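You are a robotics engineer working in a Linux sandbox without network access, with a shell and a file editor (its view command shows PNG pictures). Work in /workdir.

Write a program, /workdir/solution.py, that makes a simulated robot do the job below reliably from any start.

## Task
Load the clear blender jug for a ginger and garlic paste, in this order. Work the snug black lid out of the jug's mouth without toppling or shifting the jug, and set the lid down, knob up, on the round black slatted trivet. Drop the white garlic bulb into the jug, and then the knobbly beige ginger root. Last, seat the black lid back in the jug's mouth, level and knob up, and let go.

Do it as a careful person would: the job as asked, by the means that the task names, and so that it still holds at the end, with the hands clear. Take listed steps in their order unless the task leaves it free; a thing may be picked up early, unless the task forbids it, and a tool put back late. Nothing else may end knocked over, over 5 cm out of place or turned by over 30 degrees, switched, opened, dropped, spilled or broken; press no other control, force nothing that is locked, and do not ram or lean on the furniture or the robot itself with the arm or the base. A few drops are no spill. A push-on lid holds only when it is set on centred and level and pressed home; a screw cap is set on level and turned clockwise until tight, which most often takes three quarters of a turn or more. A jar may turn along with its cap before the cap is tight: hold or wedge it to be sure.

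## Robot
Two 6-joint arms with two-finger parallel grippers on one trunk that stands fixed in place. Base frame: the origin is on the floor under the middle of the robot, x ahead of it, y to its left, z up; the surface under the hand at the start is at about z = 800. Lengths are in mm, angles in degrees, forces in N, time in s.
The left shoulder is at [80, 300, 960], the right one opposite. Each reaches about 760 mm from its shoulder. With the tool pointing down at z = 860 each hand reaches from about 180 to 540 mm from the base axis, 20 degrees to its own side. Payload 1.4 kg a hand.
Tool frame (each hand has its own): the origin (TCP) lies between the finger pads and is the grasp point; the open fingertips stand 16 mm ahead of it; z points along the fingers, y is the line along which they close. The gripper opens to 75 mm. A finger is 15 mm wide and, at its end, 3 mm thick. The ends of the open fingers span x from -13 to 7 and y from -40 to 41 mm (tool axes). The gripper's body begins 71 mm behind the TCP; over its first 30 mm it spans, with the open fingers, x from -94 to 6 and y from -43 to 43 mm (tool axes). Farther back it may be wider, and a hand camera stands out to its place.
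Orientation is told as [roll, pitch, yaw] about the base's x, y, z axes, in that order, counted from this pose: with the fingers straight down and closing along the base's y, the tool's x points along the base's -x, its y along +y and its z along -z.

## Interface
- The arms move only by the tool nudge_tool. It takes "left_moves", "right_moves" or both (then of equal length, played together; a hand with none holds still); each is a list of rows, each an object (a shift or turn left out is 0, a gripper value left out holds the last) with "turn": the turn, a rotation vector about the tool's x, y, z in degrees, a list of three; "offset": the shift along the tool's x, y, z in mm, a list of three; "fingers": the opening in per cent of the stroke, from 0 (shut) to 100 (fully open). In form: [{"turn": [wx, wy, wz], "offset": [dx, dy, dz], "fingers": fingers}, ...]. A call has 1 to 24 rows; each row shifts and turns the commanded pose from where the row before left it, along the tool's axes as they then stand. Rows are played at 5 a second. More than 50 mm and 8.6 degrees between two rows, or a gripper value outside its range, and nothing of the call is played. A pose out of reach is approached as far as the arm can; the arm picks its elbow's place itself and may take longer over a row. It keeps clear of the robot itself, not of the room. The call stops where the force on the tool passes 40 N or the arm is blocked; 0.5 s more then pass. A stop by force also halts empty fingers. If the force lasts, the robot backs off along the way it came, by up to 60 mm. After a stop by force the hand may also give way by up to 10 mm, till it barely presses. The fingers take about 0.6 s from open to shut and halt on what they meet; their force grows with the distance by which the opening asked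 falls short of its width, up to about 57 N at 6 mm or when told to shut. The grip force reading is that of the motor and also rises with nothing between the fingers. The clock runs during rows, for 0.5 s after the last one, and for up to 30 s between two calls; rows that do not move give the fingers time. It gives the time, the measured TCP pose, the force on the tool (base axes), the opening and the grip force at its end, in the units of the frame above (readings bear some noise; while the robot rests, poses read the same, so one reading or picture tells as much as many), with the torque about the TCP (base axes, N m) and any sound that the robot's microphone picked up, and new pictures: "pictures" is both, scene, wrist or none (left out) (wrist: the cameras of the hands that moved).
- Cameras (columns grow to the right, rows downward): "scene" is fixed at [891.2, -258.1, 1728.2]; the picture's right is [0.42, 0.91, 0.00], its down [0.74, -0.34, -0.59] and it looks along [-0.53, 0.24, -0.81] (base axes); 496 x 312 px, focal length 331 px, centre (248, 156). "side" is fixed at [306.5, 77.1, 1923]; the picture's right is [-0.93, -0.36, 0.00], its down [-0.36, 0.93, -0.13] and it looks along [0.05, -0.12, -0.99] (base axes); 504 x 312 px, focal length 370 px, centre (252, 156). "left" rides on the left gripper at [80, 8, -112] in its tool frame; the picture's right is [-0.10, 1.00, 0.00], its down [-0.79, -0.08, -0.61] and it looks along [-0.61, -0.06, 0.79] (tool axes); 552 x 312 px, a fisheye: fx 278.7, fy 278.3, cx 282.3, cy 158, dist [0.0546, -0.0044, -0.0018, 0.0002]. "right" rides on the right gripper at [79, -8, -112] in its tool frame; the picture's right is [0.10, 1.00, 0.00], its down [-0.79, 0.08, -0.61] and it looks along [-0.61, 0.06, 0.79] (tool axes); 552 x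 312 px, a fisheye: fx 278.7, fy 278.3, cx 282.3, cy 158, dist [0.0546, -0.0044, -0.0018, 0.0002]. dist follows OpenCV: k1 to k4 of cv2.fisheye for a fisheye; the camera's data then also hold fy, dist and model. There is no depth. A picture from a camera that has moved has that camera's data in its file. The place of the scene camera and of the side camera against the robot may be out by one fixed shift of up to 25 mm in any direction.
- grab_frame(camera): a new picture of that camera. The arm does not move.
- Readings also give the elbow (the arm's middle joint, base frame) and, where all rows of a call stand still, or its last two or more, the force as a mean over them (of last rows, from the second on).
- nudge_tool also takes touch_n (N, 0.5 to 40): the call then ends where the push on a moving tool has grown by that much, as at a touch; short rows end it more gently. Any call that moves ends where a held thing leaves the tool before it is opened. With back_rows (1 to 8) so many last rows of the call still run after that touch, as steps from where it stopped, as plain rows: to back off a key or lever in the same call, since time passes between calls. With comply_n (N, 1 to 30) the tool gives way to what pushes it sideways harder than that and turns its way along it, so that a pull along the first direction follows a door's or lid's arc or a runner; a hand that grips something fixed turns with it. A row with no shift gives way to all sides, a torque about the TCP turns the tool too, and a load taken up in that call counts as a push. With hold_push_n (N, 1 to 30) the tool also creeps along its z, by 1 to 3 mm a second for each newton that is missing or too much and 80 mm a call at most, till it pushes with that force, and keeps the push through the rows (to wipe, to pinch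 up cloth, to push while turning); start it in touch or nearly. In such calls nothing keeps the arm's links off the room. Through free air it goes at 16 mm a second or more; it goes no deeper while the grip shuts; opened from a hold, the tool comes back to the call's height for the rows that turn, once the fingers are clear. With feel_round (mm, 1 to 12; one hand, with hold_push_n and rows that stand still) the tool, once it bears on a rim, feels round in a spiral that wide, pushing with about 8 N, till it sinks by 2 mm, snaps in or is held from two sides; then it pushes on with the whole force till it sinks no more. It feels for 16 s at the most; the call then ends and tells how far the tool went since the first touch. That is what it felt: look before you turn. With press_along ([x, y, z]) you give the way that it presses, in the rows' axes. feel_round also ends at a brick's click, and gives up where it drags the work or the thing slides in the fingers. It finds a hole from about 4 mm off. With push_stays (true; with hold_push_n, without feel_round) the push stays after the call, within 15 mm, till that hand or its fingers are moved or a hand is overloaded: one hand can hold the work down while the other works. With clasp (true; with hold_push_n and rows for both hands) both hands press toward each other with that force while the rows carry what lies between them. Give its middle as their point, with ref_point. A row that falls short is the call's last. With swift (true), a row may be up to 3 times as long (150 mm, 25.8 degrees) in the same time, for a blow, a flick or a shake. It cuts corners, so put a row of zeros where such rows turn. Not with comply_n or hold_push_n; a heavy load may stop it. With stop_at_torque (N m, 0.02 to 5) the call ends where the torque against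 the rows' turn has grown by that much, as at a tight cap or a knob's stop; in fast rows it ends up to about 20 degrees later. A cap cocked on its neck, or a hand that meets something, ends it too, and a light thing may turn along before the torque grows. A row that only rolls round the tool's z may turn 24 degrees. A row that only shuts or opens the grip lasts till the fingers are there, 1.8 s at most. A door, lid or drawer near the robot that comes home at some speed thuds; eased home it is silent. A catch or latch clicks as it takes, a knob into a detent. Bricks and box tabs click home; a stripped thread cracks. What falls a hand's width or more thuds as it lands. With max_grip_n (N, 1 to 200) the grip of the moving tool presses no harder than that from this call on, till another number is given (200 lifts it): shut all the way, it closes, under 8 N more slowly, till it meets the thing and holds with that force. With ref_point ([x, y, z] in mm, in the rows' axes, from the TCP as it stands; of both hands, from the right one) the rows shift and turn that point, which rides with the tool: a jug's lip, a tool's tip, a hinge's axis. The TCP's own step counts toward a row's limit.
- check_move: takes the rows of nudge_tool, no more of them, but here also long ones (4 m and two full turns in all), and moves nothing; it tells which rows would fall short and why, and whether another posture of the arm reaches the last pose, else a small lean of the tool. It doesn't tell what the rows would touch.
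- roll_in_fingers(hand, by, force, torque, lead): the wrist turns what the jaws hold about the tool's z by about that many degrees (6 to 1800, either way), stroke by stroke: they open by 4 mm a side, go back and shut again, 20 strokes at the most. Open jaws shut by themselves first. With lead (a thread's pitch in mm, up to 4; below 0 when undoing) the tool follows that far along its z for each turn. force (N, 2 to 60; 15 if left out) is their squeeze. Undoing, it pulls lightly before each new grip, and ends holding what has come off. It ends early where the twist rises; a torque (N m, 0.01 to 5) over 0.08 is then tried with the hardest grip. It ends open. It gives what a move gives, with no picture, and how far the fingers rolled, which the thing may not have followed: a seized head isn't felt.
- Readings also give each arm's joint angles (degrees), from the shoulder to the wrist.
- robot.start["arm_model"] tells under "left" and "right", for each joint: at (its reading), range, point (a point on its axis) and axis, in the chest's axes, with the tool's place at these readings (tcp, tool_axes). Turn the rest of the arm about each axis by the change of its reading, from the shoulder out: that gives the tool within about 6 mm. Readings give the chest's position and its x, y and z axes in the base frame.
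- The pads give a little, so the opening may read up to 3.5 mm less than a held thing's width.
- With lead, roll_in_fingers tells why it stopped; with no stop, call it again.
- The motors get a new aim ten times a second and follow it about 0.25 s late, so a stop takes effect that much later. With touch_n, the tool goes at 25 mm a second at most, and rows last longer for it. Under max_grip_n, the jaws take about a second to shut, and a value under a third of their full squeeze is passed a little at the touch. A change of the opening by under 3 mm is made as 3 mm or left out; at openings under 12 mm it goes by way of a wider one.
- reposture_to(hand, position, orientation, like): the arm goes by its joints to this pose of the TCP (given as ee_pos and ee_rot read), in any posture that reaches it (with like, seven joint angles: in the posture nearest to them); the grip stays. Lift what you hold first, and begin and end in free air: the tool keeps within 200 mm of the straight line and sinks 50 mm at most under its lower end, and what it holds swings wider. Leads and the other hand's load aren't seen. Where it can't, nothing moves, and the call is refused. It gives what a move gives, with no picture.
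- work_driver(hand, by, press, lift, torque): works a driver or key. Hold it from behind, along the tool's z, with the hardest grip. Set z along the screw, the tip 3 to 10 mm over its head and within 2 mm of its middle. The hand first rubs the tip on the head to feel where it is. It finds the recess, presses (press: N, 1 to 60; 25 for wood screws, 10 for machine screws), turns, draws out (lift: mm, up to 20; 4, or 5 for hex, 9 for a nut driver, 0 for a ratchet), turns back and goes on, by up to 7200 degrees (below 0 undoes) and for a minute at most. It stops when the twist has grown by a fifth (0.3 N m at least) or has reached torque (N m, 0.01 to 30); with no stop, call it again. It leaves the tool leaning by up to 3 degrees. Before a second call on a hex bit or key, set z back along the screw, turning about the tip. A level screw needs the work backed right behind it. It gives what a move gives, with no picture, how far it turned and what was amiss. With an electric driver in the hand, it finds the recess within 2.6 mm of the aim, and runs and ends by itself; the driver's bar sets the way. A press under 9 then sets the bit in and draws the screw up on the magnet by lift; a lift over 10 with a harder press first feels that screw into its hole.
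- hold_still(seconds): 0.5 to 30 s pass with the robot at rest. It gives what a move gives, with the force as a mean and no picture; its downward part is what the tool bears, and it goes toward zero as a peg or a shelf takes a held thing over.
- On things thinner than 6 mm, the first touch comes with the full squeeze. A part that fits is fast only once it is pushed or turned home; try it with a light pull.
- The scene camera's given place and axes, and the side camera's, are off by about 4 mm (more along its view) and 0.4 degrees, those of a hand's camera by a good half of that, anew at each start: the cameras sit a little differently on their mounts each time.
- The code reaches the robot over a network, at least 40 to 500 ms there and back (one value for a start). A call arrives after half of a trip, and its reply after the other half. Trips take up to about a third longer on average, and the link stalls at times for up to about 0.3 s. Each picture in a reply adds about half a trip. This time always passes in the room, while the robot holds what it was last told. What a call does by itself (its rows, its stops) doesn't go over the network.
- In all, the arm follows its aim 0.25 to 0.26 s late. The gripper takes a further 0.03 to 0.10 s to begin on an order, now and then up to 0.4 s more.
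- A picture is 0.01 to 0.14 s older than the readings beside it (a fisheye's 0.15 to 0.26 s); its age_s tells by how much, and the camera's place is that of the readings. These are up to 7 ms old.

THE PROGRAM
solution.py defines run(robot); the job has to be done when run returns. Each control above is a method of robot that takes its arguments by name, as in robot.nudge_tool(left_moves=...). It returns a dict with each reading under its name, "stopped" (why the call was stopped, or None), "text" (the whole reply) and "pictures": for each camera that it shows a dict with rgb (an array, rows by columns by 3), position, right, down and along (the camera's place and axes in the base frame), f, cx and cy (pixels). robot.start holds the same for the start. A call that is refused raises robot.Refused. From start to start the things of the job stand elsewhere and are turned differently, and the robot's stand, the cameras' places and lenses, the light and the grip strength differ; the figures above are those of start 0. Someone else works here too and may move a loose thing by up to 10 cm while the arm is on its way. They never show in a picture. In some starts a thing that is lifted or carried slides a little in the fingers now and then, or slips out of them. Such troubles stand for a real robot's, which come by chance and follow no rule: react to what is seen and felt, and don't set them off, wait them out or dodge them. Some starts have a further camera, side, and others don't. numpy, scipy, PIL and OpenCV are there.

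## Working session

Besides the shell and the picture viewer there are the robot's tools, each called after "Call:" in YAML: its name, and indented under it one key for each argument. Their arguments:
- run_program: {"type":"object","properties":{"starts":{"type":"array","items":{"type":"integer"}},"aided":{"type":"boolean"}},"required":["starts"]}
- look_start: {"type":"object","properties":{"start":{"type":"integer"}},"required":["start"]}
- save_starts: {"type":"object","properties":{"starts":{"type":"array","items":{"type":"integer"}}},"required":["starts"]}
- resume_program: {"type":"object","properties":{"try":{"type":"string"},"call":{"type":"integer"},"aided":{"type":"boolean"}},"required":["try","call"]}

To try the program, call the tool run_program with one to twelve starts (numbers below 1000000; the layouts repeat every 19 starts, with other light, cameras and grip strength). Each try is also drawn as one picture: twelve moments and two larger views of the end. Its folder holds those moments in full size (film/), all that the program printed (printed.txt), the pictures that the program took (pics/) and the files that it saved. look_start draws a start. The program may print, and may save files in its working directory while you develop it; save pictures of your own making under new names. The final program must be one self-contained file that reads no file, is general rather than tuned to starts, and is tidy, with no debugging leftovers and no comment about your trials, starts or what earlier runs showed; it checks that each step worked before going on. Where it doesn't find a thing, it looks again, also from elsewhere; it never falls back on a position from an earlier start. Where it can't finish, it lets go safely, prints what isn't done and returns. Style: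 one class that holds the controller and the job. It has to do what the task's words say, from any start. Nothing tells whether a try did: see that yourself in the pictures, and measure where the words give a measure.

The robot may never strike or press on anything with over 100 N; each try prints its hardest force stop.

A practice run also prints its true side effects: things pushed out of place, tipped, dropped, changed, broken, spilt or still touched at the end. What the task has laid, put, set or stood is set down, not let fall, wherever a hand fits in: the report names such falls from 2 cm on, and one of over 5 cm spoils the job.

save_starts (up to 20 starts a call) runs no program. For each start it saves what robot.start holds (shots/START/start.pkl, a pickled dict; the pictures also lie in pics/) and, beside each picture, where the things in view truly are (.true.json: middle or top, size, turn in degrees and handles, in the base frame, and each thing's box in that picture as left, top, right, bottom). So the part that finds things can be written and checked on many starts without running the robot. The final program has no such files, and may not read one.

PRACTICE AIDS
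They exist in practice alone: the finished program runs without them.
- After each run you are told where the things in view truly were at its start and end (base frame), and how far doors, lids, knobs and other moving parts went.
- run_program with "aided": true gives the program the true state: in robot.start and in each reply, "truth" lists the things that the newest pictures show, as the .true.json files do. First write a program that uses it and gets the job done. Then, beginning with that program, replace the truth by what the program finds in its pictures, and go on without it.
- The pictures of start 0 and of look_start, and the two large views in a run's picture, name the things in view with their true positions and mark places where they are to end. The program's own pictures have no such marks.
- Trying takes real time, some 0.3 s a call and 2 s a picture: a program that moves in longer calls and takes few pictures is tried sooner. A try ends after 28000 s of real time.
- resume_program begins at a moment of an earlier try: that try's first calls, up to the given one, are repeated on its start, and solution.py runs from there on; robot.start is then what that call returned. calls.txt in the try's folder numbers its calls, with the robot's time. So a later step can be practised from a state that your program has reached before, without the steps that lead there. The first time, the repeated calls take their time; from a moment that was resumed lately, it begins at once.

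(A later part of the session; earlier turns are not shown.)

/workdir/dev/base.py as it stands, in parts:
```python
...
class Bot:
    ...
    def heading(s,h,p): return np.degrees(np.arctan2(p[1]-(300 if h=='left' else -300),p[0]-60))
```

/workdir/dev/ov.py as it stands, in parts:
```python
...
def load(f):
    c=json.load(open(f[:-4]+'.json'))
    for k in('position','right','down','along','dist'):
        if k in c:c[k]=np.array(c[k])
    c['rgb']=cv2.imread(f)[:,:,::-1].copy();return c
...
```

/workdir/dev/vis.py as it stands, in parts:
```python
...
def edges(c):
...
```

View /workdir/pics/a.png

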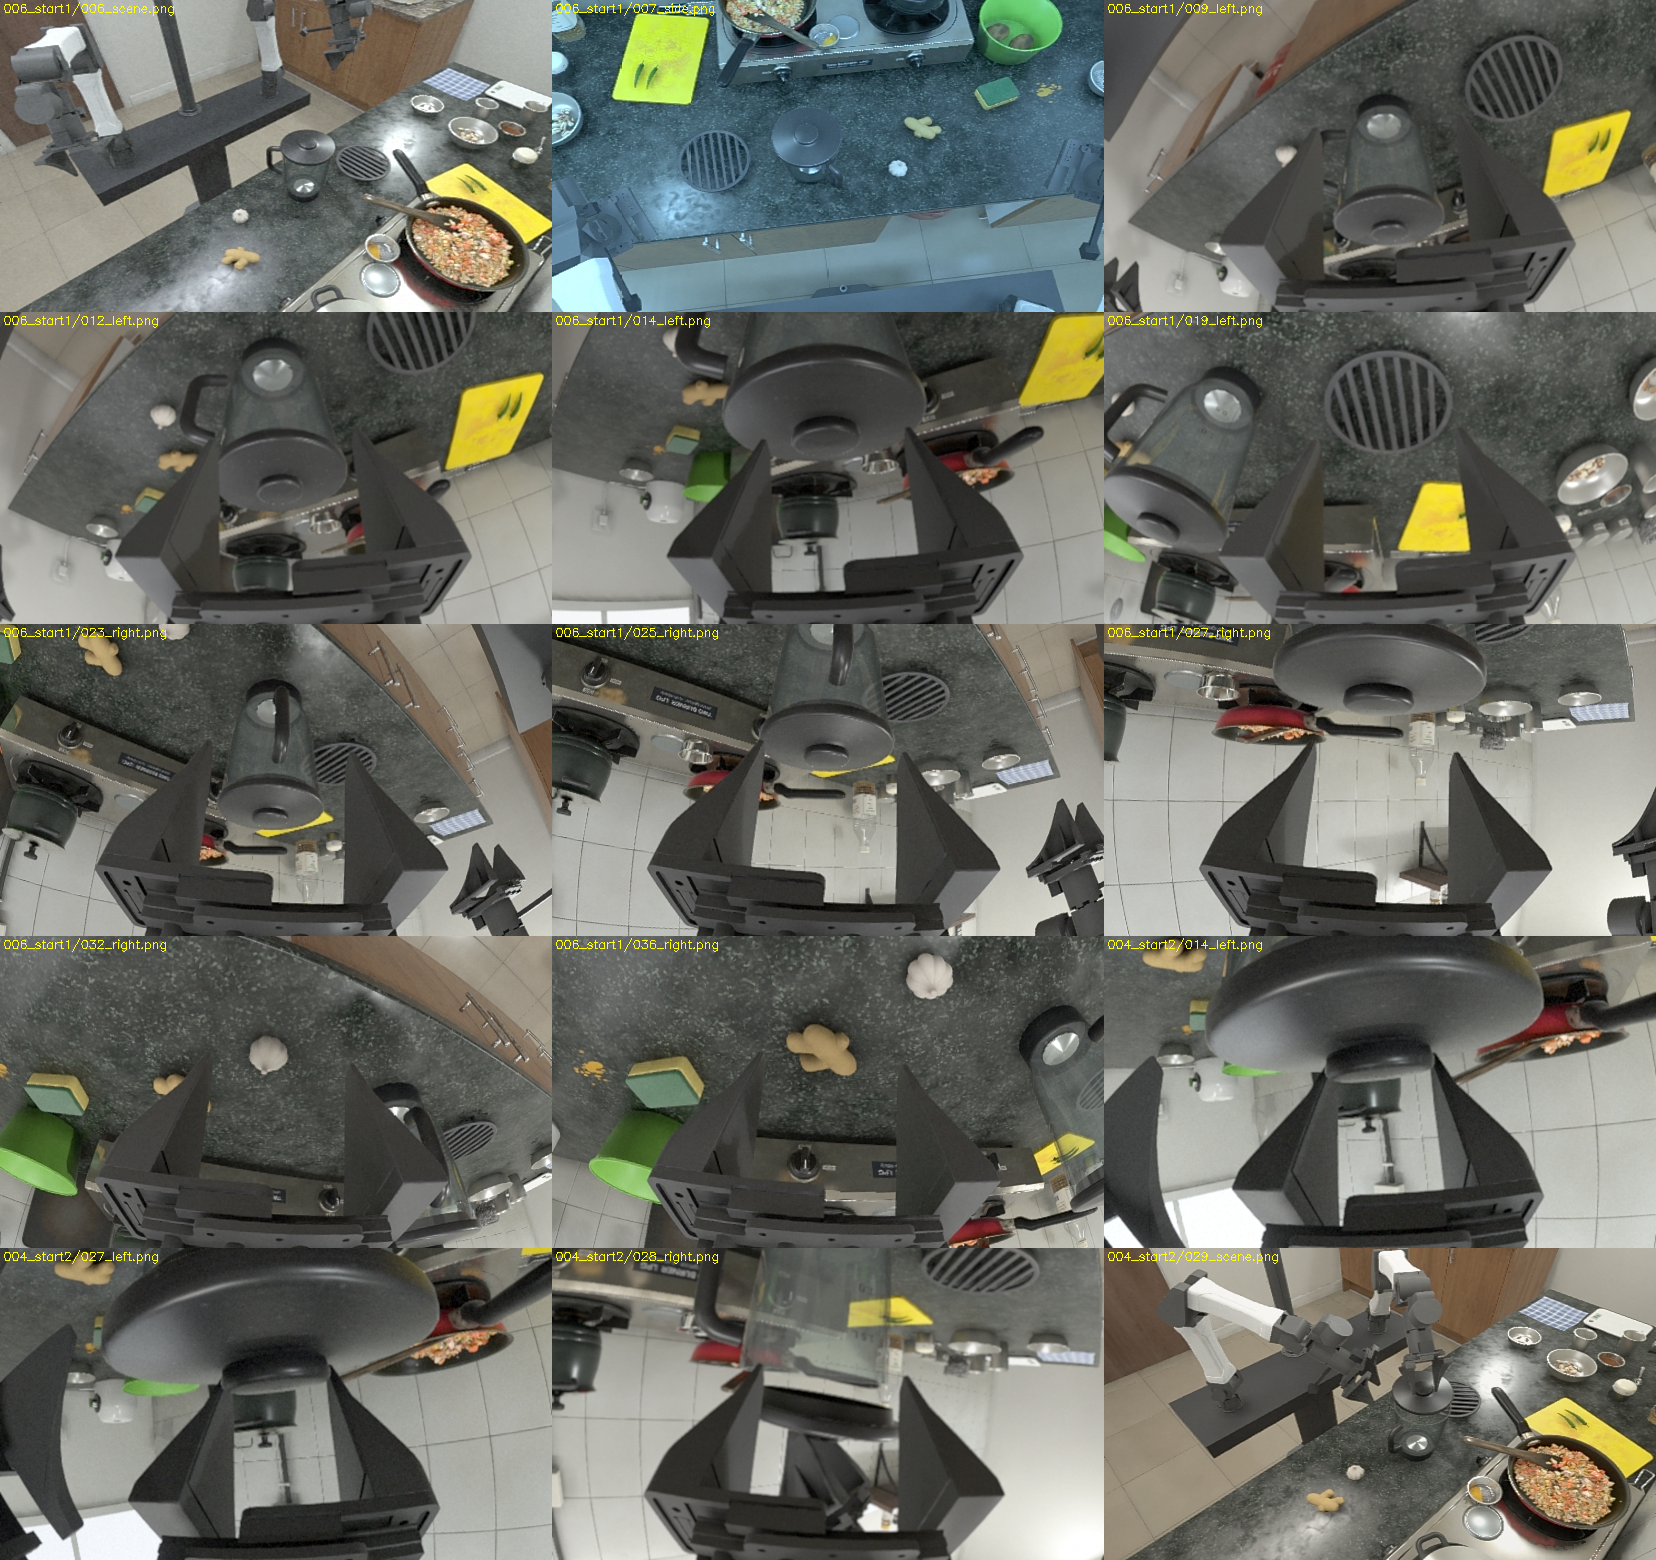

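```bash
cd /workdir; cut -c1-200 runs/005_start2/printed.txt | head -24; echo; cut -c1-200 runs/005_start8/printed.txt | head -12; head -8 runs/005_start2/calls.txt | cut -c1-200; python - <<'E'
import pickle
d=pickle.load(open('/workdir/shots/3/start.pkl','rb'))
print([k for k in d]); print(d['arm_model']['right']); print({k:(type(v).__name__) for k,v in d['pictures']['right'].items()})
E
```

```text
left cmd [-5.5 -3.7 95.9 32.9 85.5 -3.2] meas [-5.3 -3.8 95.2 33.  85.9 -2.9] fk err [ 0.  -0.1 -0.2]
d [5. 5. 5. 5. 5. 5.] n 8 meas-cmd [-0.2 -0.7 -0.1 -0.7 -0.3 -0. ] F [-3.6, -0.1, -0.4] fk [-0.1  0.1  0.1]
d [-5. -5. -5. -5. -5. -5.] n 8 meas-cmd [ 0.4  0.7 -0.1  1.1  0.5  0.2] F [-1.1, -0.9, -3.3] fk [-0.1 -0.  -0.3]
d [-5. -5. -5. -5. -5. -5.] n 8 meas-cmd [ 0.3  0.5 -0.2  0.7  0.3  0.3] F [4.1, -0.3, 3.9] fk [-0.2  0.1  0.7]
d [5. 5. 5. 5. 5. 5.] n 8 meas-cmd [-0.2 -0.7 -0.1 -0.5 -0.1 -0.3] F [1.3, 0.4, 1.9] fk [-0.3 -0.   0.1]
d [5. 5. 5. 5. 5. 5.] n 2 meas-cmd [-0.3 -0.8  0.1 -0.8 -0.5 -0.2] F [1.2, 2.0, 2.9] fk [-0.1 -0.4 -0.1]
d [-5. -5. -5. -5. -5. -5.] n 2 meas-cmd [ 0.4  0.6  0.9 -0.   0.5  0.2] F [0.5, -2.2, -3.7] fk [0.2 0.4 0.1]
d [-5. -5. -5. -5. -5. -5.] n 2 meas-cmd [0.1 0.1 0.8 0.3 0.2 0.1] F [-0.7, -1.4, -4.7] fk [ 0.2 -0.1  0.2]
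d [5. 5. 5. 5. 5. 5.] n 2 meas-cmd [ 0.2 -0.6  0.3 -1.1  0.1  0.1] F [0.0, -0.4, 1.0] fk [-0.2  0.3  0.1]
d [0.7 0.7 0.7 0.7 0.7 0.7] n 1 meas-cmd [ 0.1 -0.8  0.8 -0.9  0.1 -0. ] F [1.1, 1.3, 2.0] fk [-0.1  0.1  0.7]
d [0.7 0.7 0.7 0.7 0.7 0.7] n 1 meas-cmd [-0.1 -0.7  0.2 -0.9 -0.1 -0.1] F [-0.5, 0.4, 0.1] fk [-0.1  0.4  0.1]
d [0.7 0.7 0.7 0.7 0.7 0.7] n 1 meas-cmd [-0.1 -0.6 -0.1 -0.6 -0.2 -0. ] F [0.8, 1.0, 1.7] fk [ 0.2 -0.1  0.5]
d [-0.7 -0.7 -0.7 -0.7 -0.7 -0.7] n 1 meas-cmd [ 0.2  0.2  0.6  0.1  0.1 -0. ] F [-0.2, -0.7, -1.4] fk [ 0.2 -0.   0.4]
d [-0.7 -0.7 -0.7 -0.7 -0.7 -0.7] n 1 meas-cmd [0.1 0.7 0.5 0.4 0.2 0.3] F [3.1, 0.1, 1.0] fk [-0.4  0.5 -0. ]
d [-0.7 -0.7 -0.7 -0.7 -0.7 -0.7] n 1 meas-cmd [0.1 0.5 0.8 0.2 0.1 0.1] F [-1.2, -0.1, -3.6] fk [ 0.1 -0.1 -0.1]
d [-0.7 -0.7 -0.7 -0.7 -0.7 -0.7] n 1 meas-cmd [0.1 0.4 0.8 0.4 0.3 0.1] F [0.7, -0.8, -2.6] fk [-0.4  0.1  0.4]
d [-0.7 -0.7 -0.7 -0.7 -0.7 -0.7] n 1 meas-cmd [0.1 0.6 0.3 0.6 0.3 0.2] F [4.7, -0.2, 2.3] fk [0.2 0.  0.2]
d [-0.7 -0.7 -0.7 -0.7 -0.7 -0.7] n 1 meas-cmd [0.1 0.4 0.8 0.3 0.  0.2] F [4.2, 1.8, 2.7] fk [ 0.  -0.2  0.2]
d [0.7 0.7 0.7 0.7 0.7 0.7] n 1 meas-cmd [-0.4 -0.3  0.1 -0.4 -0.6 -0.4] F [1.3, 1.4, 2.8] fk [ 0.1 -0.5  0.1]
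d [0.7 0.7 0.7 0.7 0.7 0.7] n 1 meas-cmd [-0.4 -0.4 -0.1 -0.5 -0.3 -0.3] F [-1.9, 1.7, 1.3] fk [-0.2 -0.4 -0.2]
d [0.7 0.7 0.7 0.7 0.7 0.7] n 1 meas-cmd [-0.5 -0.4 -0.3 -0.6 -0.6 -0.2] F [3.2, 0.4, 3.5] fk [0.1 0.1 0.4]
d [0.7 0.7 0.7 0.7 0.7 0.7] n 1 meas-cmd [-0.4 -0.3 -0.6 -0.2 -0.5 -0.2] F [3.7, 0.2, 4.6] fk [ 0.1 -0.3  0.8]
d [0.7 0.7 0.7 0.7 0.7 0.7] n 1 meas-cmd [-0.3 -0.5 -0.2 -0.2 -0.2 -0.3] F [3.9, 2.0, 4.0] fk [ 0.2 -0.3  0. ]
d [0.7 0.7 0.7 0.7 0.7 0.7] n 1 meas-cmd [-0.4 -0.7 -0.1 -0.4 -0.3 -0.4] F [-0.8, 0.5, 2.3] fk [-0.3  0.3 -0.4]

left cmd [-5.5 -3.7 95.9 32.9 85.5 -3.2] meas [-5.3 -3.9 95.2 32.8 85.8 -3.1] fk err [-0.1 -0.5 -0.2]
d [5. 5. 5. 5. 5. 5.] n 8 meas-cmd [-0.3 -0.3 -0.6 -0.1 -0.3 -0.2] F [3.3, 0.8, 2.0] fk [ 0.1 -0.1  0.2]
d [-5. -5. -5. -5. -5. -5.] n 8 meas-cmd [-0.1  0.3  0.6  0.7 -0.1  0.3] F [-3.3, -1.6, -5.1] fk [ 0.1 -0.2 -0.3]
d [-5. -5. -5. -5. -5. -5.] n 8 meas-cmd [0.1 0.2 0.8 0.5 0.1 0.1] F [1.5, -0.2, 0.5] fk [ 0.2 -0.2  0.6]
d [5. 5. 5. 5. 5. 5.] n 8 meas-cmd [-0.2 -0.6 -0.5 -0.1 -0.4 -0.4] F [0.6, 0.5, 2.1] fk [-0.2 -0.2  0.4]
d [5. 5. 5. 5. 5. 5.] n 2 meas-cmd [-0.3 -0.7 -0.3 -0.4 -0.5 -0.2] F [-0.5, 0.2, 1.9] fk [-0.1  0.5 -0.2]
d [-5. -5. -5. -5. -5. -5.] n 2 meas-cmd [0.3 0.3 0.5 0.4 0.4 0.6] F [2.0, -1.7, -0.5] fk [ 0.  -0.3 -0.2]
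d [-5. -5. -5. -5. -5. -5.] n 2 meas-cmd [-0.1  1.1 -0.   0.1  0.2 -0. ] F [-2.9, -1.9, -4.2] fk [ 0.2 -0.1  0.1]
d [5. 5. 5. 5. 5. 5.] n 2 meas-cmd [-0.1  0.4 -1.2 -0.  -0.1 -0.1] F [4.0, 0.6, 4.2] fk [-0.  -0.1 -0.1]
d [0.7 0.7 0.7 0.7 0.7 0.7] n 1 meas-cmd [-0.1  0.2 -1.2 -0.2 -0.1 -0.2] F [-0.2, 0.8, 1.5] fk [-0.2  0.1  0.3]
d [0.7 0.7 0.7 0.7 0.7 0.7] n 1 meas-cmd [-0.4 -0.2 -0.2 -0.4 -0.3 -0.4] F [-5.1, -1.4, -2.9] fk [-0.3  0.1  0.2]
d [0.7 0.7 0.7 0.7 0.7 0.7] n 1 meas-cmd [-0.3 -0.3 -0.1 -0.8 -0.3 -0.3] F [2.6, 0.4, 3.1] fk [ 0.1 -0.1  0.1]
1 1.2 s nudge_tool
2 2.4 s reposture_to
3 4.6 s nudge_tool
4 6.8 s nudge_tool
5 9.2 s nudge_tool
6 11.4 s nudge_tool
7 12.4 s nudge_tool
8 13.4 s nudge_tool
['stopped', 'text', 'time', 'left_ee_pos', 'left_ee_rot', 'left_contact_force', 'left_wrist_torque', 'left_grip_width', 'left_grip_force', 'left_joint angles', 'left_elbow', 'right_ee_pos', 'right_ee_rot', 'right_contact_force', 'right_wrist_torque', 'right_grip_width', 'right_grip_force', 'right_joint angles', 'right_elbow', 'chest position', 'chest axes', 'pictures', 'arm_model']
{'at': [-0.16, 26.8, 0.0, 93.29, 59.83, 90.38, -0.33], 'range': [[-148.0, 173.0], [-88.0, 118.0], [0.0, 0.0], [2.0, 175.0], [-88.0, 88.0], [2.0, 178.0], [-118.0, 118.0]], 'point': [[60.0, -300.0, -40.9], [80.0, -300.0, 0.0], [80.0, -300.0, 0.0], [199.0, -300.4, 235.6], [441.1, -301.1, 164.7], [480.7, -301.2, 90.8], [441.2, -301.3, 55.4]], 'axis': [[0.0, 0.0, 1.0], [0.0028, 1.0, 0.0], [0.0, 0.0, 0.0], [0.0028, 1.0, 0.0], [0.0028, 1.0, 0.0], [-1.0, 0.0028, -0.0014], [0.0014, -0.0067, -1.0]], 'slides': [False, False, False, False, False, False, False], 'tcp': [397.4, -302.3, -75.6], 'tool_axes': [[-1.0, -0.0029, -0.0014], [-0.0029, 1.0, -0.0067], [0.0014, -0.0067, -1.0]]}
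{'position': 'ndarray', 'right': 'ndarray', 'down': 'ndarray', 'along': 'ndarray', 'f': 'float', 'cx': 'float', 'cy': 'float', 'fy': 'float', 'dist': 'ndarray', 'model': 'str', 'age_s': 'float', 'rgb': 'ndarray'}
```

```bash
mkdir -p /workdir/src && cd /workdir/src && cat > a_head.py <<'E'
"""Loads the blender jug: lid onto the trivet, garlic and ginger into the jug, lid back on.

Things are found by their outlines in the pictures. Every sighting feeds one estimate of where
the things stand and of how far the arms' joints and the fixed cameras are off their readings.
Lengths are in mm and angles in degrees; poses are true ones, in the base frame.
"""
from itertools import product
from types import SimpleNamespace as Record

import cv2
import numpy as np
from scipy.linalg import block_diag
from scipy.ndimage import maximum_filter1d, minimum_filter
from scipy.spatial.transform import Rotation

UP = np.array([0., 0., 1.])
HANDS = ('left', 'right')
COUNTER = 800.
WORKSPACE = np.array([[320., -470.], [730., 470.]])

# Heights of the things' origins. The lid's origin is the middle of its brim's underside.
PLUG = 12.
HEIGHT = {'jug': COUNTER + 205, 'trivet': COUNTER + 18, 'garlic': COUNTER + 20, 'ginger': COUNTER + 15}

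# A shape is a list of round parts: (profile of radius and height, number of outline points,
# shade of the near outline, shade of the far one). Shade 1 is brighter outside, -1 brighter
# inside, 0 either, and None leaves that stretch out.
SHAPES = {
    'lid': [([(72, 0), (73, 1), (73, 8.5), (71.5, 12), (68, 13.5)], 120, 1, 0),
            ([(70, 8)], 80, -1, None),
            ([(22.5, 15.5), (23.5, 16.5), (23.5, 23.5), (23, 24.5), (22, 25), (10, 27)], 40, 1, 0),
            ([(23.5, 23.5)], 30, -1, None)],
    'trivet': [([(90, -7), (90, -2), (88, 0)], 120, 0, 0), ([(80, -1)], 80, 0, 0)],
    'garlic': [([(22 * np.sin(a), 19.5 * np.cos(a)) for a in np.linspace(.2, 2.9, 10)], 48, -1, -1)],
}

# The gripper in the tool frame: one finger's outline (y counts outward from its pad), the
# fingertips' lower corner, and balls (x, y, z, radius) that enclose the hand.
STROKE = 75.
FINGER = np.array([[-21.9, -.7, -8], [-6.9, -.3, 14], [4.9, -.2, 16], [5, 2.8, 16], [3.7, 8.2, -9], [1.7, 19.5, -30]])
TIP = np.array([5., 0., 16.])
HAND_BALLS = np.array([(x, y, z, r) for x, ys, z, r in [
    (-2, (-40, 40), 8, 8), (-12, (-45, 45), -20, 15), (-20, (-42, 42), -52, 22), (-60, (-40, 40), -62, 18),
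    (-15, (-28, 28), -88, 24), (-74, (-28, 28), -88, 24), (-30, (0,), -130, 45), (-10, (0,), -185, 45),
    (80, (0,), -118, 28), (105, (0,), -150, 20), (125, (0,), -179, 22), (55, (0,), -165, 22)] for y in ys], float)

JOINTS = [0, 1, 3, 4, 5, 6]
FRICTION = np.array([.25, .5, .45, .5, .3, .2])
OFFSET_SPREAD = np.array([1.5, 1.5, 1.5, 2.5, 2.5, 2.5])
SAG_SPREAD = np.array([.3, .5, .5, .5, .4, .4])
PLAY_SPREAD = np.array([.25, .15, .15, .2, .3, .3])
MOUNT_SPREAD = np.array([14., 14., 14., .5, .5, .5])


# ---------------------------------------------------------------- geometry

def norm(v):
    return np.linalg.norm(v, axis=-1)


def unit(v):
    return v / (norm(v)[..., None] + 1e-12)


def turn(vector):
    """Rotation matrix of a rotation vector."""
    return cv2.Rodrigues(np.radians(np.asarray(vector, float)))[0]


def turn_of(matrix):
    return Rotation.from_matrix(matrix).as_rotvec(degrees=True)


def turn_between(a, b):
    axis = np.cross(a, b)
    return turn(unit(axis) * np.degrees(np.arctan2(norm(axis), a @ b)))


def lean_of(axis):
    return np.degrees(np.arccos(np.clip(axis[2], -1, 1)))


def level(heading):
    return np.array([np.cos(np.radians(heading)), np.sin(np.radians(heading)), 0.])


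def heading_of(v):
    return np.degrees(np.arctan2(v[1], v[0]))


def aim(heading, tilt):
    """Tool axes with the fingers tilted forward from straight down, toward the heading."""
    return turn([0, 0, heading]) @ turn([0, -tilt, 0]) @ np.diag([-1., 1., -1.])


def across(axis):
    u = unit(np.cross(axis, [0., 1., 0.] if abs(axis[1]) < .9 else [1., 0., 0.]))
    return u, np.cross(axis, u)


def arm_model(model, chest, chest_axes):
    """The arm's joint axes and its tool pose at the model's readings, in the base frame."""
    def pick(key):
        return np.array(model[key], float)[JOINTS]
    frame = Rotation.from_matrix(chest_axes.T @ np.array(model['tool_axes']).T).as_matrix()
    return Record(zero=pick('at'), limits=pick('range').T, points=pick('point') @ chest_axes + chest,
                  axes=unit(pick('axis') @ chest_axes), tcp=np.array(model['tcp']) @ chest_axes + chest, frame=frame)


def forward(arm, q):
    """Tool position and axes, and the joints' points and axes."""
    R, shift, points, axes = np.eye(3), np.zeros(3), [], []
    for point, axis, angle in zip(arm.points, arm.axes, q - arm.zero):
        points.append(R @ point + shift)
        axes.append(R @ axis)
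        R = R @ turn(axis * angle)
        shift = points[-1] - R @ point
    return R @ arm.tcp + shift, R @ arm.frame, np.array(points), np.array(axes)


def inverse(arm, position, frame, seed=None, margin=0.):
    """Joint angles for a tool pose that keep the margin from the joints' stops, or None."""
    if seed is None:
        seed = np.r_[heading_of(position - arm.points[0]), 30, 80, 35, 90, 0]
    q, last = np.array(seed, float), np.inf
    for _ in range(60):
        p, R, points, axes = forward(arm, q)
        miss = np.r_[position - p, 200 * np.radians(turn_of(frame @ R.T))]
        if norm(miss) < .1:
            return q
        if abs(last - norm(miss)) < .002:
            break
        last = norm(miss)
        J = np.vstack([np.cross(axes, p - points).T, 200 * axes.T])
        step = np.degrees(np.linalg.solve(J.T @ J + 25 * np.eye(6), J.T @ miss))
        q = np.clip(q + step * min(1, 25 / np.abs(step).max()), arm.limits[0] + margin, arm.limits[1] - margin)
    return None


E
cat > b_vision.py <<'E'
# ---------------------------------------------------------------- pictures

def camera(picture):
    """A picture with its camera's data and its edges."""
    cam = Record(rgb=np.asarray(picture['rgb'])[..., :3].astype(np.float32), position=np.array(picture['position'], float),
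                 axes=np.array([picture[key] for key in ('right', 'down', 'along')], float),
                 focal=np.array([picture['f'], picture.get('fy') or picture['f']], float),
                 middle=np.array([picture['cx'], picture['cy']], float), dist=picture.get('dist'))
    smooth = cv2.GaussianBlur((cam.rgb / 255) ** .6, (0, 0), .6 if cam.dist is None else 1.)
    gx, gy = cv2.Scharr(smooth, -1, 1, 0) / 32, cv2.Scharr(smooth, -1, 0, 1) / 32
    power = (gx * gx + gy * gy).sum(2)
    lx, ly = gx.sum(2) / 3 ** .5, gy.sum(2) / 3 ** .5
    slope = np.hypot(lx, ly)
    # Two channels hold an edge's direction without its sign, and two with it.
    cam.edges = np.dstack([(gx * gx - gy * gy).sum(2), (2 * gx * gy).sum(2), lx * slope, ly * slope]).astype(np.float32)
    cam.power = (power + max(2 * np.percentile(power, 30), 2e-5)).astype(np.float32)
    cam.free = np.ones(power.shape, np.float32)
    return cam


def fisheye(angle, k):
    return 1 + k[0] * angle ** 2 + k[1] * angle ** 4 + k[2] * angle ** 6 + k[3] * angle ** 8


def project(cam, points):
    local = (points - cam.position) @ cam.axes.T
    side, depth = local[..., :2], local[..., 2]
    if cam.dist is None:
        return cam.middle + cam.focal * side / np.maximum(depth, 1)[..., None]
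    angle = np.minimum(np.arctan2(norm(side), depth), 1.6)
    return cam.middle + cam.focal * unit(side) * (angle * fisheye(angle, cam.dist))[..., None]


def rays(cam, pixels):
    side = (pixels - cam.middle) / cam.focal
    angle = np.arctan(norm(side))
    if cam.dist is not None:
        for _ in range(8):
            angle = norm(side) / fisheye(angle, cam.dist)
    return np.concatenate([unit(side) * np.sin(angle)[..., None], np.cos(angle)[..., None]], -1) @ cam.axes


def at_height(cam, pixels, height):
    ray = rays(cam, pixels)
    return cam.position + ray * ((height - cam.position[2]) / np.minimum(ray[..., 2:], -.02))


def scale_at(cam, point):
    """Pixels to a mm."""
    offset = point - cam.position
    return cam.focal[0] / max(norm(offset) if cam.dist is not None else offset @ cam.axes[2], 30)


def sample(image, pixels):
    grid = pixels.astype(np.float32).reshape(-1, pixels.shape[-2], 2)
    return cv2.remap(image, grid[..., 0], grid[..., 1], cv2.INTER_LINEAR).reshape(pixels.shape[:-1] + image.shape[2:])


def shadow(cam, points):
    """Mask of the pixels that the points' convex hull covers."""
    mask = np.zeros(cam.free.shape, np.uint8)
    return cv2.fillConvexPoly(mask, cv2.convexHull(np.rint(project(cam, points)).astype(np.int32)), 1)


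def hide_gripper(cam, position, frame, opening):
    finger = np.array([(-12, 0, 17), (6, 0, 17), (6, 4, 17), (8, 0, -66), (8, 20, -60), (8, 15, -35), (-90, 0, -66), (-90, 20, -66)])
    parts = [(finger + [0, opening / 2, 0]) * [1, side, 1] for side in (1, -1)]
    parts.append(np.array(list(product((-90, 8), (-50, 0, 50), (-60, -100)))))
    covered = np.max([shadow(cam, position + part @ frame.T) for part in parts], 0)
    cam.free = 1 - cv2.dilate(covered, np.ones((13, 13), np.uint8)).astype(np.float32)


def circle(axis, count=96):
    u, v = across(axis)
    angles = np.linspace(0, 2 * np.pi, count, endpoint=False)[:, None]
    return np.cos(angles) * u + np.sin(angles) * v


def edge_pattern(normals, shade):
    """What the edge channels hold along an outline with these normals and shades."""
    x, y = normals.T
    return np.c_[(x * x - y * y) * (shade == 0), 2 * x * y * (shade == 0), x * shade, y * shade].astype(np.float32)


def outline(cam, centre, axis, shape):
    """Points of a shape's outline from its centre, their pixels, normals and edge pattern."""
    ring, parts = circle(axis), []
    for profile, count, near_shade, far_shade in shape:
        points = np.concatenate([radius * ring + height * axis for radius, height in profile])
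        sight = centre + points - cam.position
        view = unit(sight.mean(0))
        flat = sight @ np.transpose(across(view)) / np.maximum(sight @ view, 1)[:, None]
        hull = cv2.convexHull((flat * 1000).astype(np.float32), returnPoints=False)[:, 0]
        hull = np.r_[hull, hull[0]]
        arc = np.r_[0, np.cumsum(norm(np.diff(unit(sight[hull]), axis=0)))]
        points = np.stack([np.interp(np.arange(count) * arc[-1] / count, arc, column) for column in points[hull].T], 1)
        pixels = project(cam, centre + points)
        normals = unit(np.roll(pixels, -1, 0) - np.roll(pixels, 1, 0))[:, ::-1] * [1, -1]
        normals *= np.sign(((pixels - pixels.mean(0)) * normals).sum())
        near = ((project(cam, centre + points + axis) - pixels) * normals).sum(1) < -.15 * scale_at(cam, centre)
        pattern = edge_pattern(normals, np.where(near, near_shade, far_shade or 0))
        keep = near | (far_shade is not None)
        parts.append((points[keep], pixels[keep], normals[keep], pattern[keep]))
    return [np.concatenate(column) for column in zip(*parts)]


def seek_edges(cam, pixels, normals, pattern, span):
    """How far along each normal the matching edge lies, and how clear it is."""
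    steps = np.arange(-span, span + .01, .5)
    probes = pixels[:, None] + steps[None, :, None] * normals[:, None]
    match = np.maximum((sample(cam.edges, probes) * pattern[:, None]).sum(2), 0)
    peak = (match[:, 1:-1] >= match[:, :-2]) & (match[:, 1:-1] > match[:, 2:])
    clarity = match / (sample(cam.power, probes) + 1e-9) * (match / (match.max(1, keepdims=True) + 1e-12)) ** .25
    clarity = (clarity * np.exp(-.5 * (steps / (.7 * span)) ** 2))[:, 1:-1] * peak
    rows, best = np.arange(len(pixels)), clarity.argmax(1) + 1
    before, top, after = (np.sqrt(match[rows, best + k]) for k in (-1, 0, 1))
    gap = steps[best] + .25 * (before - after) / np.minimum(before - 2 * top + after, -1e-9)
    weight = clarity[rows, best - 1] * (sample(cam.free, probes[rows, best]) > .99)
    return np.where(weight > 0, gap, 0), weight


def edge_motion(cam, points, normals, motions):
    """How far the points' pixels move along their normals under each motion."""
    pixels = project(cam, points)
    return np.stack([((project(cam, points + .01 * motion) - pixels) * normals).sum(1) * 100 for motion in motions], 1)


def fit_shape(cam, centre, axis, shape, lean):
    """Fits a shape's outline to the edges near it; its axis may give by about the lean."""
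    start, start_axis, (u, v) = centre, axis, across(axis)
    prior = 1 / np.r_[30, 30, 30, np.radians([lean, lean])] ** 2
    for span in (2, 2, 1.5, 1.5) if cam.dist is None else (6, 5, 4, 3, 3, 2, 2):
        points, pixels, normals, pattern = outline(cam, centre, axis, shape)
        gap, weight = seek_edges(cam, pixels, normals, pattern, span)
        A = edge_motion(cam, centre + points, normals, [*np.eye(3), np.cross(u, points), np.cross(v, points)])
        leant = np.cross(start_axis, axis)
        moved, step = np.r_[centre - start, leant @ u, leant @ v], np.zeros(5)
        for _ in range(4):
            w = .3 * weight / (1 + ((gap - A @ step) / (.25 * span)) ** 2)
            step = np.linalg.solve(A.T @ (A * w[:, None]) + np.diag(prior), A.T @ (w * gap) - prior * moved)
        centre, axis = centre + step[:3], unit(axis + np.cross(step[3] * u + step[4] * v, axis))
    _, pixels, normals, pattern = outline(cam, centre, axis, shape)
    gap, weight = seek_edges(cam, pixels, normals, pattern, 2.5)
    shown = max(sample(cam.free, pixels).sum(), .6 * len(pixels))
    return Record(centre=centre, axis=axis, score=(weight * np.exp(-.5 * (gap / 1.2) ** 2)).sum() / shown)


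def search_shape(cam, shape, poses, reach, lean, keep=5):
    """Slides the outline over the picture round each pose, and fits it at the best places."""
    pad, (rows, columns), matches = 100, cam.free.shape, []
    field = cv2.GaussianBlur(cam.edges * (cam.free / cam.power)[..., None], (0, 0), .8 if cam.dist is None else 1.5)
    field = cv2.copyMakeBorder(field, pad, pad, pad, pad, cv2.BORDER_CONSTANT)
    for centre, axis in poses:
        middle, span = project(cam, centre), int(np.clip(reach * scale_at(cam, centre), 4, pad // 2))
        if not (-span < middle[0] < columns + span and -span < middle[1] < rows + span):
            continue
        _, pixels, _, pattern = outline(cam, centre, axis, shape)
        total = np.zeros((2 * span + 1, 2 * span + 1), np.float32)
        for (x, y), wanted in zip(np.rint(pixels).astype(int), pattern):
            if -span < x < columns + span and -span < y < rows + span:
                total += field[pad + y - span:pad + y + span + 1, pad + x - span:pad + x + span + 1] @ wanted
        y, x = np.unravel_index(total.argmax(), total.shape)
        swing = turn_between(unit(centre - cam.position), rays(cam, middle + [x - span, y - span]))
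        matches.append((total.max() / len(pixels), cam.position + swing @ (centre - cam.position), axis))
    matches.sort(key=lambda match: -match[0])
    return [fit_shape(cam, centre, axis, shape, lean) for _, centre, axis in matches[:keep]]


def finger_shift(cam, position, frame, opening):
    """How far the fingers show from where the camera's data put them (tool axes), and a score."""
    points, normals = [], []
    for side in (1, -1):
        corners = position + ((FINGER + [0, opening / 2, 0]) * [1, side, 1]) @ frame.T
        for a, b in zip(corners[:-1], corners[1:]):
            run = project(cam, b) - project(cam, a)
            count = max(3, int(norm(run) / 3))
            points += [a + (b - a) * (i + .5) / count for i in range(count)]
            normals += [side * unit(run)[::-1] * [1, -1]] * count
    points, normals = np.array(points), np.array(normals)
    pattern = edge_pattern(normals, np.ones(len(points)))
    shifts = np.array(list(product(range(-9, 10), range(-9, 10), range(-6, 7, 3)))) @ cam.axes
    field = cv2.GaussianBlur(cam.edges / (cam.power[..., None] + 1e-3), (0, 0), 1)
    shift = shifts[(sample(field, project(cam, points + shifts[:, None])) * pattern).sum((1, 2)).argmax()]
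    for span in (3, 2, 2):
        gap, weight = seek_edges(cam, project(cam, points + shift), normals, pattern, span)
        A, w = edge_motion(cam, points + shift, normals, np.eye(3)), weight / (1 + gap ** 2)
        shift = shift + np.linalg.solve(A.T @ (A * w[:, None]) + .01 * np.eye(3), A.T @ (w * gap))
    return frame.T @ shift, (weight * np.exp(-.5 * gap ** 2)).mean()


E
cd /workdir/dev; cat > col.py <<'E'
import sys,pickle,glob,json;sys.path.insert(0,'/workdir/src')
exec(open('/workdir/src/a_head.py').read()+open('/workdir/src/b_vision.py').read())
np.set_printoptions(precision=2,suppress=True,linewidth=200)
# colours of things relative to the counter's median, in fixed cams
rows=[]
for s in range(19):
    d=pickle.load(open(f'../shots/{s}/start.pkl','rb'))
    for cn in('scene','side','right'):
        T={t['name']:t for t in json.load(open(f'../shots/{s}/pics/000_{cn}.true.json'))['things']}
        cam=camera(d['pictures'][cn]);L=np.log(cv2.GaussianBlur(cam.rgb,(0,0),.8)+4)
        g=np.array([(x,y,800.) for x in range(400,650,10) for y in range(-400,400,10)]);px=project(cam,g)
        ok=sample(cam.free,px)>.99;bg=np.median(sample(L,px[ok]),0)
        o=[]
        for n in('ginger root','garlic bulb'):
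            if n in T and 'box' in T[n]:
                l,t,r,b=T[n]['box'];P=L[t:b,l:r].reshape(-1,3)-bg
                k=P[:,0]>=np.percentile(P[:,0],70);m=np.median(P[k],0);o+=[m[0],m[0]-m[1],m[0]-m[2]]
            else:o+=[np.nan]*3
        rows.append(np.r_[s,np.exp(bg)-4,o])
rows=np.array(rows)
for i,cn in enumerate(('scene','side','right')):
    r=rows[i::3];print(cn);print(np.nanpercentile(r[:,1:],[0,10,50,90,100],axis=0))
E
python col.py
```

```text
scene
[[50.83 53.29 48.54  0.73  0.2   0.53  0.81  0.05  0.08]
 [53.17 56.12 52.25  0.81  0.21  0.61  0.91  0.06  0.09]
 [62.68 63.68 59.65  0.96  0.22  0.65  1.07  0.07  0.11]
 [66.54 69.53 65.23  1.06  0.23  0.66  1.2   0.08  0.13]
 [69.64 70.69 65.64  1.1   0.24  0.68  1.25  0.1   0.15]]
side
[[32.89 49.35 45.33  0.83  0.21  0.62  0.74  0.06  0.08]
 [47.07 53.22 49.1   0.91  0.22  0.64  0.97  0.07  0.09]
 [54.86 57.56 54.    1.07  0.23  0.65  1.18  0.08  0.1 ]
 [63.74 68.17 66.14  1.22  0.24  0.66  1.33  0.09  0.13]
 [65.94 69.86 70.71  1.23  0.3   0.73  1.44  0.15  0.22]]
right
[[36.54 38.28 34.74  0.76  0.23  0.61  0.42  0.05  0.05]
 [39.67 41.71 38.18  1.09  0.23  0.62  1.03  0.07  0.06]
 [46.81 46.22 42.58  1.18  0.24  0.64  1.34  0.08  0.08]
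 [48.33 51.21 46.49  1.27  0.25  0.66  1.39  0.1   0.11]
 [53.77 55.36 47.8   1.32  0.26  0.66  1.42  0.1   0.13]]
```

```bash
cd /workdir/src && cat > c_things.py <<'E'
# ---------------------------------------------------------------- the things

def spots(region, height, spacing):
    """Points that cover a level region (two corners) evenly."""
    counts = np.maximum(np.ceil((region[1] - region[0]) / spacing), 1).astype(int)
    return np.array([(*(region[0] + (np.array(index) + .5) / counts * (region[1] - region[0])), height)
                     for index in product(*map(range, counts))])


def round_about(point, reach):
    return np.array([point[:2] - reach, point[:2] + reach])


def inside(point, region, slack):
    return bool(np.all((point[:2] > region[0] - slack) & (point[:2] < region[1] + slack)))


def against_counter(cam):
    """The picture's colours as multiples of the counter's, which takes out exposure and cast."""
    image = cv2.GaussianBlur(cam.rgb, (0, 0), .7) + 4
    pixels = project(cam, spots(np.array([[400, -400], [650, 400]]), COUNTER, 12))
    shown = sample(cam.free, pixels) > .99
    colours = sample(image, pixels)[shown] if shown.sum() > 40 else image[cam.free > 0]
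    return image / np.median(colours, 0)


def disc(centre, radii):
    return np.concatenate([centre + radius * circle(UP, 32) for radius in radii])


def find_lid(cam, region, heights, leans=(UP,)):
    fixed = cam.dist is None
    poses = [(spot, axis) for height in heights for spot in spots(region, height, 70 if fixed else 40) for axis in leans]
    return search_shape(cam, SHAPES['lid'], poses, 45 if fixed else 35, 1. if fixed else 4.)


def find_trivet(cam, region):
    """Round things of the trivet's size, scored also for parallel slats."""
    poses = [(spot, UP) for spot in spots(region, HEIGHT['trivet'], 60)]
    found = search_shape(cam, SHAPES['trivet'], poses, 45, 1. if cam.dist is None else 3., keep=8)
    for seen in found:
        pixels = project(cam, disc(seen.centre, range(10, 70, 6)))
        free = sample(cam.free, pixels)
        grain = (sample(cam.edges[..., :2] / cam.power[..., None], pixels) * free[:, None]).sum(0) / max(free.sum(), 100)
        seen.score *= min(1, norm(grain) / .45)
    return found


def find_garlic(cam, region):
    """Balls of the bulb's size, scored also for being white and standing out from the counter."""
    poses = [(spot, UP) for spot in spots(region, HEIGHT['garlic'], 50)]
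    tint, free = against_counter(cam), cam.free
    white = ((tint.min(2) > 1.3) & (np.abs(np.log(tint[..., 0] / tint[..., 2]) - .1) < .2)).astype(np.float32)
    cam.free = free * cv2.dilate(white, np.ones((7, 7), np.uint8))
    found = search_shape(cam, SHAPES['garlic'], poses, 35, .1, keep=12)
    cam.free = free
    for seen in found:
        ring = circle(unit(seen.centre - cam.position), 32)
        core, rim, around = (project(cam, np.concatenate([seen.centre + r * ring for r in radii]))
                             for radii in ((3, 7, 11, 15), (14, 17), (28, 32)))
        contrast = np.median(sample(tint, rim)) / max(np.median(sample(tint, around)), .1)
        seen.score *= sample(white, core).mean() ** 2 * np.clip((contrast - 1.1) / .4, 0, 1)
        seen.balls = np.array([[0., 0., 23.]])
    return found


def beige(cam):
    """Mask of the pixels that may be ginger, and every pixel's warmth (red over green and over blue)."""
    tint = against_counter(cam)
    warmth = np.log(tint[..., :1] / tint[..., 1:])
    mask = (tint[..., 0] - tint[..., 2] > .4) & (warmth[..., 1] > .3) & (warmth[..., 0] > .08)
    return cv2.morphologyEx(mask.astype(np.uint8), cv2.MORPH_OPEN, np.ones((2, 2), np.uint8), anchor=(0, 0)), warmth


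def find_ginger(cam, region):
    """Beige patches of the root's size, each told as a cluster of balls (x, y, radius) round its centre."""
    mask, warmth = beige(cam)
    count, labels, stats, middles = cv2.connectedComponentsWithStats(mask)
    found = []
    for label in range(1, count):
        centre = at_height(cam, middles[label], HEIGHT['ginger'])
        scale = scale_at(cam, centre)
        area = stats[label, cv2.CC_STAT_AREA] / scale ** 2
        if not (inside(centre, region, 40) and 1300 < area < 6000):
            continue
        patch = np.pad((labels == label).astype(np.uint8), 1)
        depth = cv2.distanceTransform(patch, cv2.DIST_L2, cv2.DIST_MASK_PRECISE)[1:-1, 1:-1]
        rows, columns = np.nonzero((depth > 5 * scale) & (depth > cv2.dilate(depth, np.ones((3, 3))) - .6))
        if len(rows) < 3:
            continue
        cores = at_height(cam, np.c_[columns, rows].astype(float), HEIGHT['ginger'])
        radii = (depth[rows, columns] - .5) / [scale_at(cam, core) for core in cores]
        length = (norm(cores[:, None] - cores) + radii + radii[:, None]).max()
        misses = np.r_[(np.median(warmth[labels == label], 0) - [.23, .64]) / [.07, .15], (length - 93) / 22, (radii.max() - 18) / 8]
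        border = cv2.dilate(patch, np.ones((3, 3), np.uint8)) > patch
        hidden = 1 - np.pad(cam.free, 1)[border].mean()
        found.append(Record(centre=centre, axis=UP, score=np.exp(-.25 * misses @ misses) * (1 - hidden), hidden=hidden,
                            balls=np.c_[(cores - centre)[:, :2], np.minimum(radii, 16)]))
    return found


def pinches(balls):
    """Ways to pinch a cluster of balls: (cost, heading of the fingers' width, middle, width needed)."""
    headings, places = np.arange(0, 180, 6.), np.arange(-34, 35, 2.)
    along = np.array([level(h)[:2] for h in headings])
    closing = along[:, ::-1] * [-1, 1]
    x, y = (along @ balls[:, :2].T)[:, None], (closing @ balls[:, :2].T)[:, None]

    def bounds(half):
        reach = balls[:, 2] ** 2 - np.maximum(np.abs(x - places[:, None]) - half, 0) ** 2
        reach = np.where(reach > 0, np.sqrt(np.abs(reach)), -500)
        return (y - reach).min(2), (y + reach).max(2)
    (low, high), (wide_low, wide_high) = bounds(5), bounds(13)
    width = high - low
    # A pinch holds where no small turn or slide lets the fingers close much further.
    wrapped = np.vstack([width[-2:, ::-1], width, width[:2, ::-1]])
    give = width - minimum_filter(wrapped, (5, 7), mode='nearest')[2:-2]
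    needed = wide_high - wide_low
    cost = give + .25 * np.abs(places) + .05 * width + np.maximum(needed - 52, 0)
    return [(cost[i, j], heading, places[j] * along[i] + (wide_high + wide_low)[i, j] / 2 * closing[i], needed[i, j])
            for i, heading in enumerate(headings) for j in [cost[i].argmin()] if needed[i, j] < STROKE - 8]


E
cd /workdir/dev; cat > lib.py <<'E'
import sys,pickle,glob,json,time,os
for _f in ('a_head','b_vision','c_things'): exec(compile(open(f'/workdir/src/{_f}.py').read(),_f,'exec'))
np.set_printoptions(precision=1,suppress=True,linewidth=200)
def canvas(cam,S=1.5,g=.65):
    return cv2.resize((255*(cam.rgb[:,:,::-1]/255.)**g).astype('uint8'),None,fx=S,fy=S,interpolation=cv2.INTER_CUBIC)
def draw(im,cam,P,S=1.5,col=(0,255,0)):
    for u in project(cam,np.asarray(P)):
        if abs(u).max()<5000: cv2.circle(im,(int((u[0]+.5)*S-.5),int((u[1]+.5)*S-.5)),1,col,-1)
def sheet(ims,cols,out='/workdir/pics/a.png'):
    h,w=ims[0].shape[:2];ims=[cv2.resize(i,(w,h)) for i in ims]
    while len(ims)%cols: ims.append(ims[0]*0)
    cv2.imwrite(out,np.vstack([np.hstack(ims[i:i+cols]) for i in range(0,len(ims),cols)]))
NAMES={'lid':'blender lid','trivet':'trivet','garlic':'garlic bulb','ginger':'ginger root','jug':'blender jug'}
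E
cat > g1.py <<'E'
from lib import *
F={'lid':lambda c:find_lid(c,WORKSPACE,[1005]),'trivet':lambda c:find_trivet(c,WORKSPACE),'garlic':lambda c:find_garlic(c,WORKSPACE),'ginger':lambda c:find_ginger(c,WORKSPACE)}
tm={k:0 for k in F}
for s in range(19):
    d=pickle.load(open(f'../shots/{s}/start.pkl','rb'));T={}
    for f in glob.glob(f'../shots/{s}/pics/*.true.json'): T.update({t['name']:t for t in json.load(open(f))['things']})
    line=f'{s:2d}'
    for n,fn in F.items():
        line+=' |'
        for cn in('scene','side'):
            cam=camera(d['pictures'][cn]);t=time.time();found=fn(cam);tm[n]+=time.time()-t
            c=np.array(T[NAMES[n]]['centre']);ok=[norm(np.cross(unit(f.centre-cam.position),c-cam.position))<40 for f in found]
            line+=' %.2f/%.2f'%(max([f.score for f,o in zip(found,ok) if o]+[0]),max([f.score for f,o in zip(found,ok) if not o]+[0]))
    print(line)
print({k:round(v/38,2) for k,v in tm.items()})
E
python g1.py
```

```text
 0 | 0.80/0.54 0.49/0.50 | 0.62/0.13 0.47/0.13 | 0.94/0.52 0.00/0.48 | 0.98/0.00 0.72/0.00
 1 | 0.74/0.59 0.56/0.46 | 0.67/0.15 0.39/0.06 | 0.95/0.67 0.93/0.60 | 0.94/0.00 0.69/0.37
 2 | 0.76/0.42 0.68/0.50 | 0.48/0.20 0.57/0.11 | 0.89/0.54 0.93/0.50 | 0.82/0.06 0.91/0.24
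 3 | 0.61/0.42 0.53/0.35 | 0.00/0.17 0.44/0.24 | 0.94/0.57 0.65/0.44 | 0.82/0.27 0.73/0.04
 4 | 0.78/0.54 0.50/0.45 | 0.67/0.13 0.32/0.18 | 0.89/0.60 0.92/0.64 | 0.89/0.00 0.82/0.00
 5 | 0.56/0.44 0.57/0.57 | 0.57/0.08 0.74/0.24 | 0.28/0.43 0.00/0.60 | 0.73/0.31 0.84/0.00
 6 | 0.81/0.41 0.51/0.44 | 0.54/0.15 0.51/0.27 | 0.76/0.55 0.97/0.31 | 0.91/0.00 0.68/0.00
 7 | 0.72/0.41 0.61/0.67 | 0.47/0.44 0.73/0.07 | 0.88/0.62 0.94/0.15 | 0.93/0.00 0.97/0.00
 8 | 0.76/0.40 0.57/0.48 | 0.00/0.29 0.49/0.24 | 0.95/0.67 0.94/0.33 | 0.95/0.08 0.79/0.00
 9 | 0.76/0.39 0.50/0.41 | 0.52/0.19 0.45/0.15 | 0.96/0.68 0.90/0.30 | 0.86/0.00 0.82/0.00
10 | 0.83/0.45 0.62/0.45 | 0.56/0.35 0.11/0.15 | 0.94/0.56 0.93/0.25 | 0.84/0.00 0.89/0.43
11 | 0.69/0.53 0.54/0.51 | 0.63/0.11 0.51/0.23 | 0.85/0.37 0.93/0.51 | 0.93/0.00 0.77/0.23
12 | 0.77/0.47 0.50/0.37 | 0.55/0.30 0.41/0.10 | 0.96/0.65 0.96/0.36 | 0.56/0.00 0.95/0.00
13 | 0.78/0.44 0.69/0.40 | 0.51/0.17 0.17/0.06 | 0.00/0.66 0.70/0.40 | 0.68/0.00 0.96/0.00
14 | 0.76/0.46 0.60/0.44 | 0.63/0.18 0.62/0.07 | 0.96/0.44 0.92/0.45 | 0.80/0.00 0.95/0.00
15 | 0.77/0.47 0.55/0.38 | 0.62/0.31 0.54/0.07 | 0.96/0.55 0.44/0.42 | 0.75/0.00 0.95/0.50
16 | 0.70/0.60 0.59/0.36 | 0.67/0.22 0.31/0.10 | 0.94/0.52 0.94/0.41 | 0.95/0.00 0.80/0.00
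17 | 0.68/0.36 0.73/0.50 | 0.15/0.07 0.48/0.03 | 0.00/0.50 0.94/0.61 | 0.80/0.00 0.79/0.00
18 | 0.79/0.38 0.52/0.50 | 0.56/0.13 0.64/0.07 | 0.93/0.45 0.97/0.24 | 0.97/0.00 0.58/0.00
{'lid': 0.21, 'trivet': 0.22, 'garlic': 0.17, 'ginger': 0.01}
```

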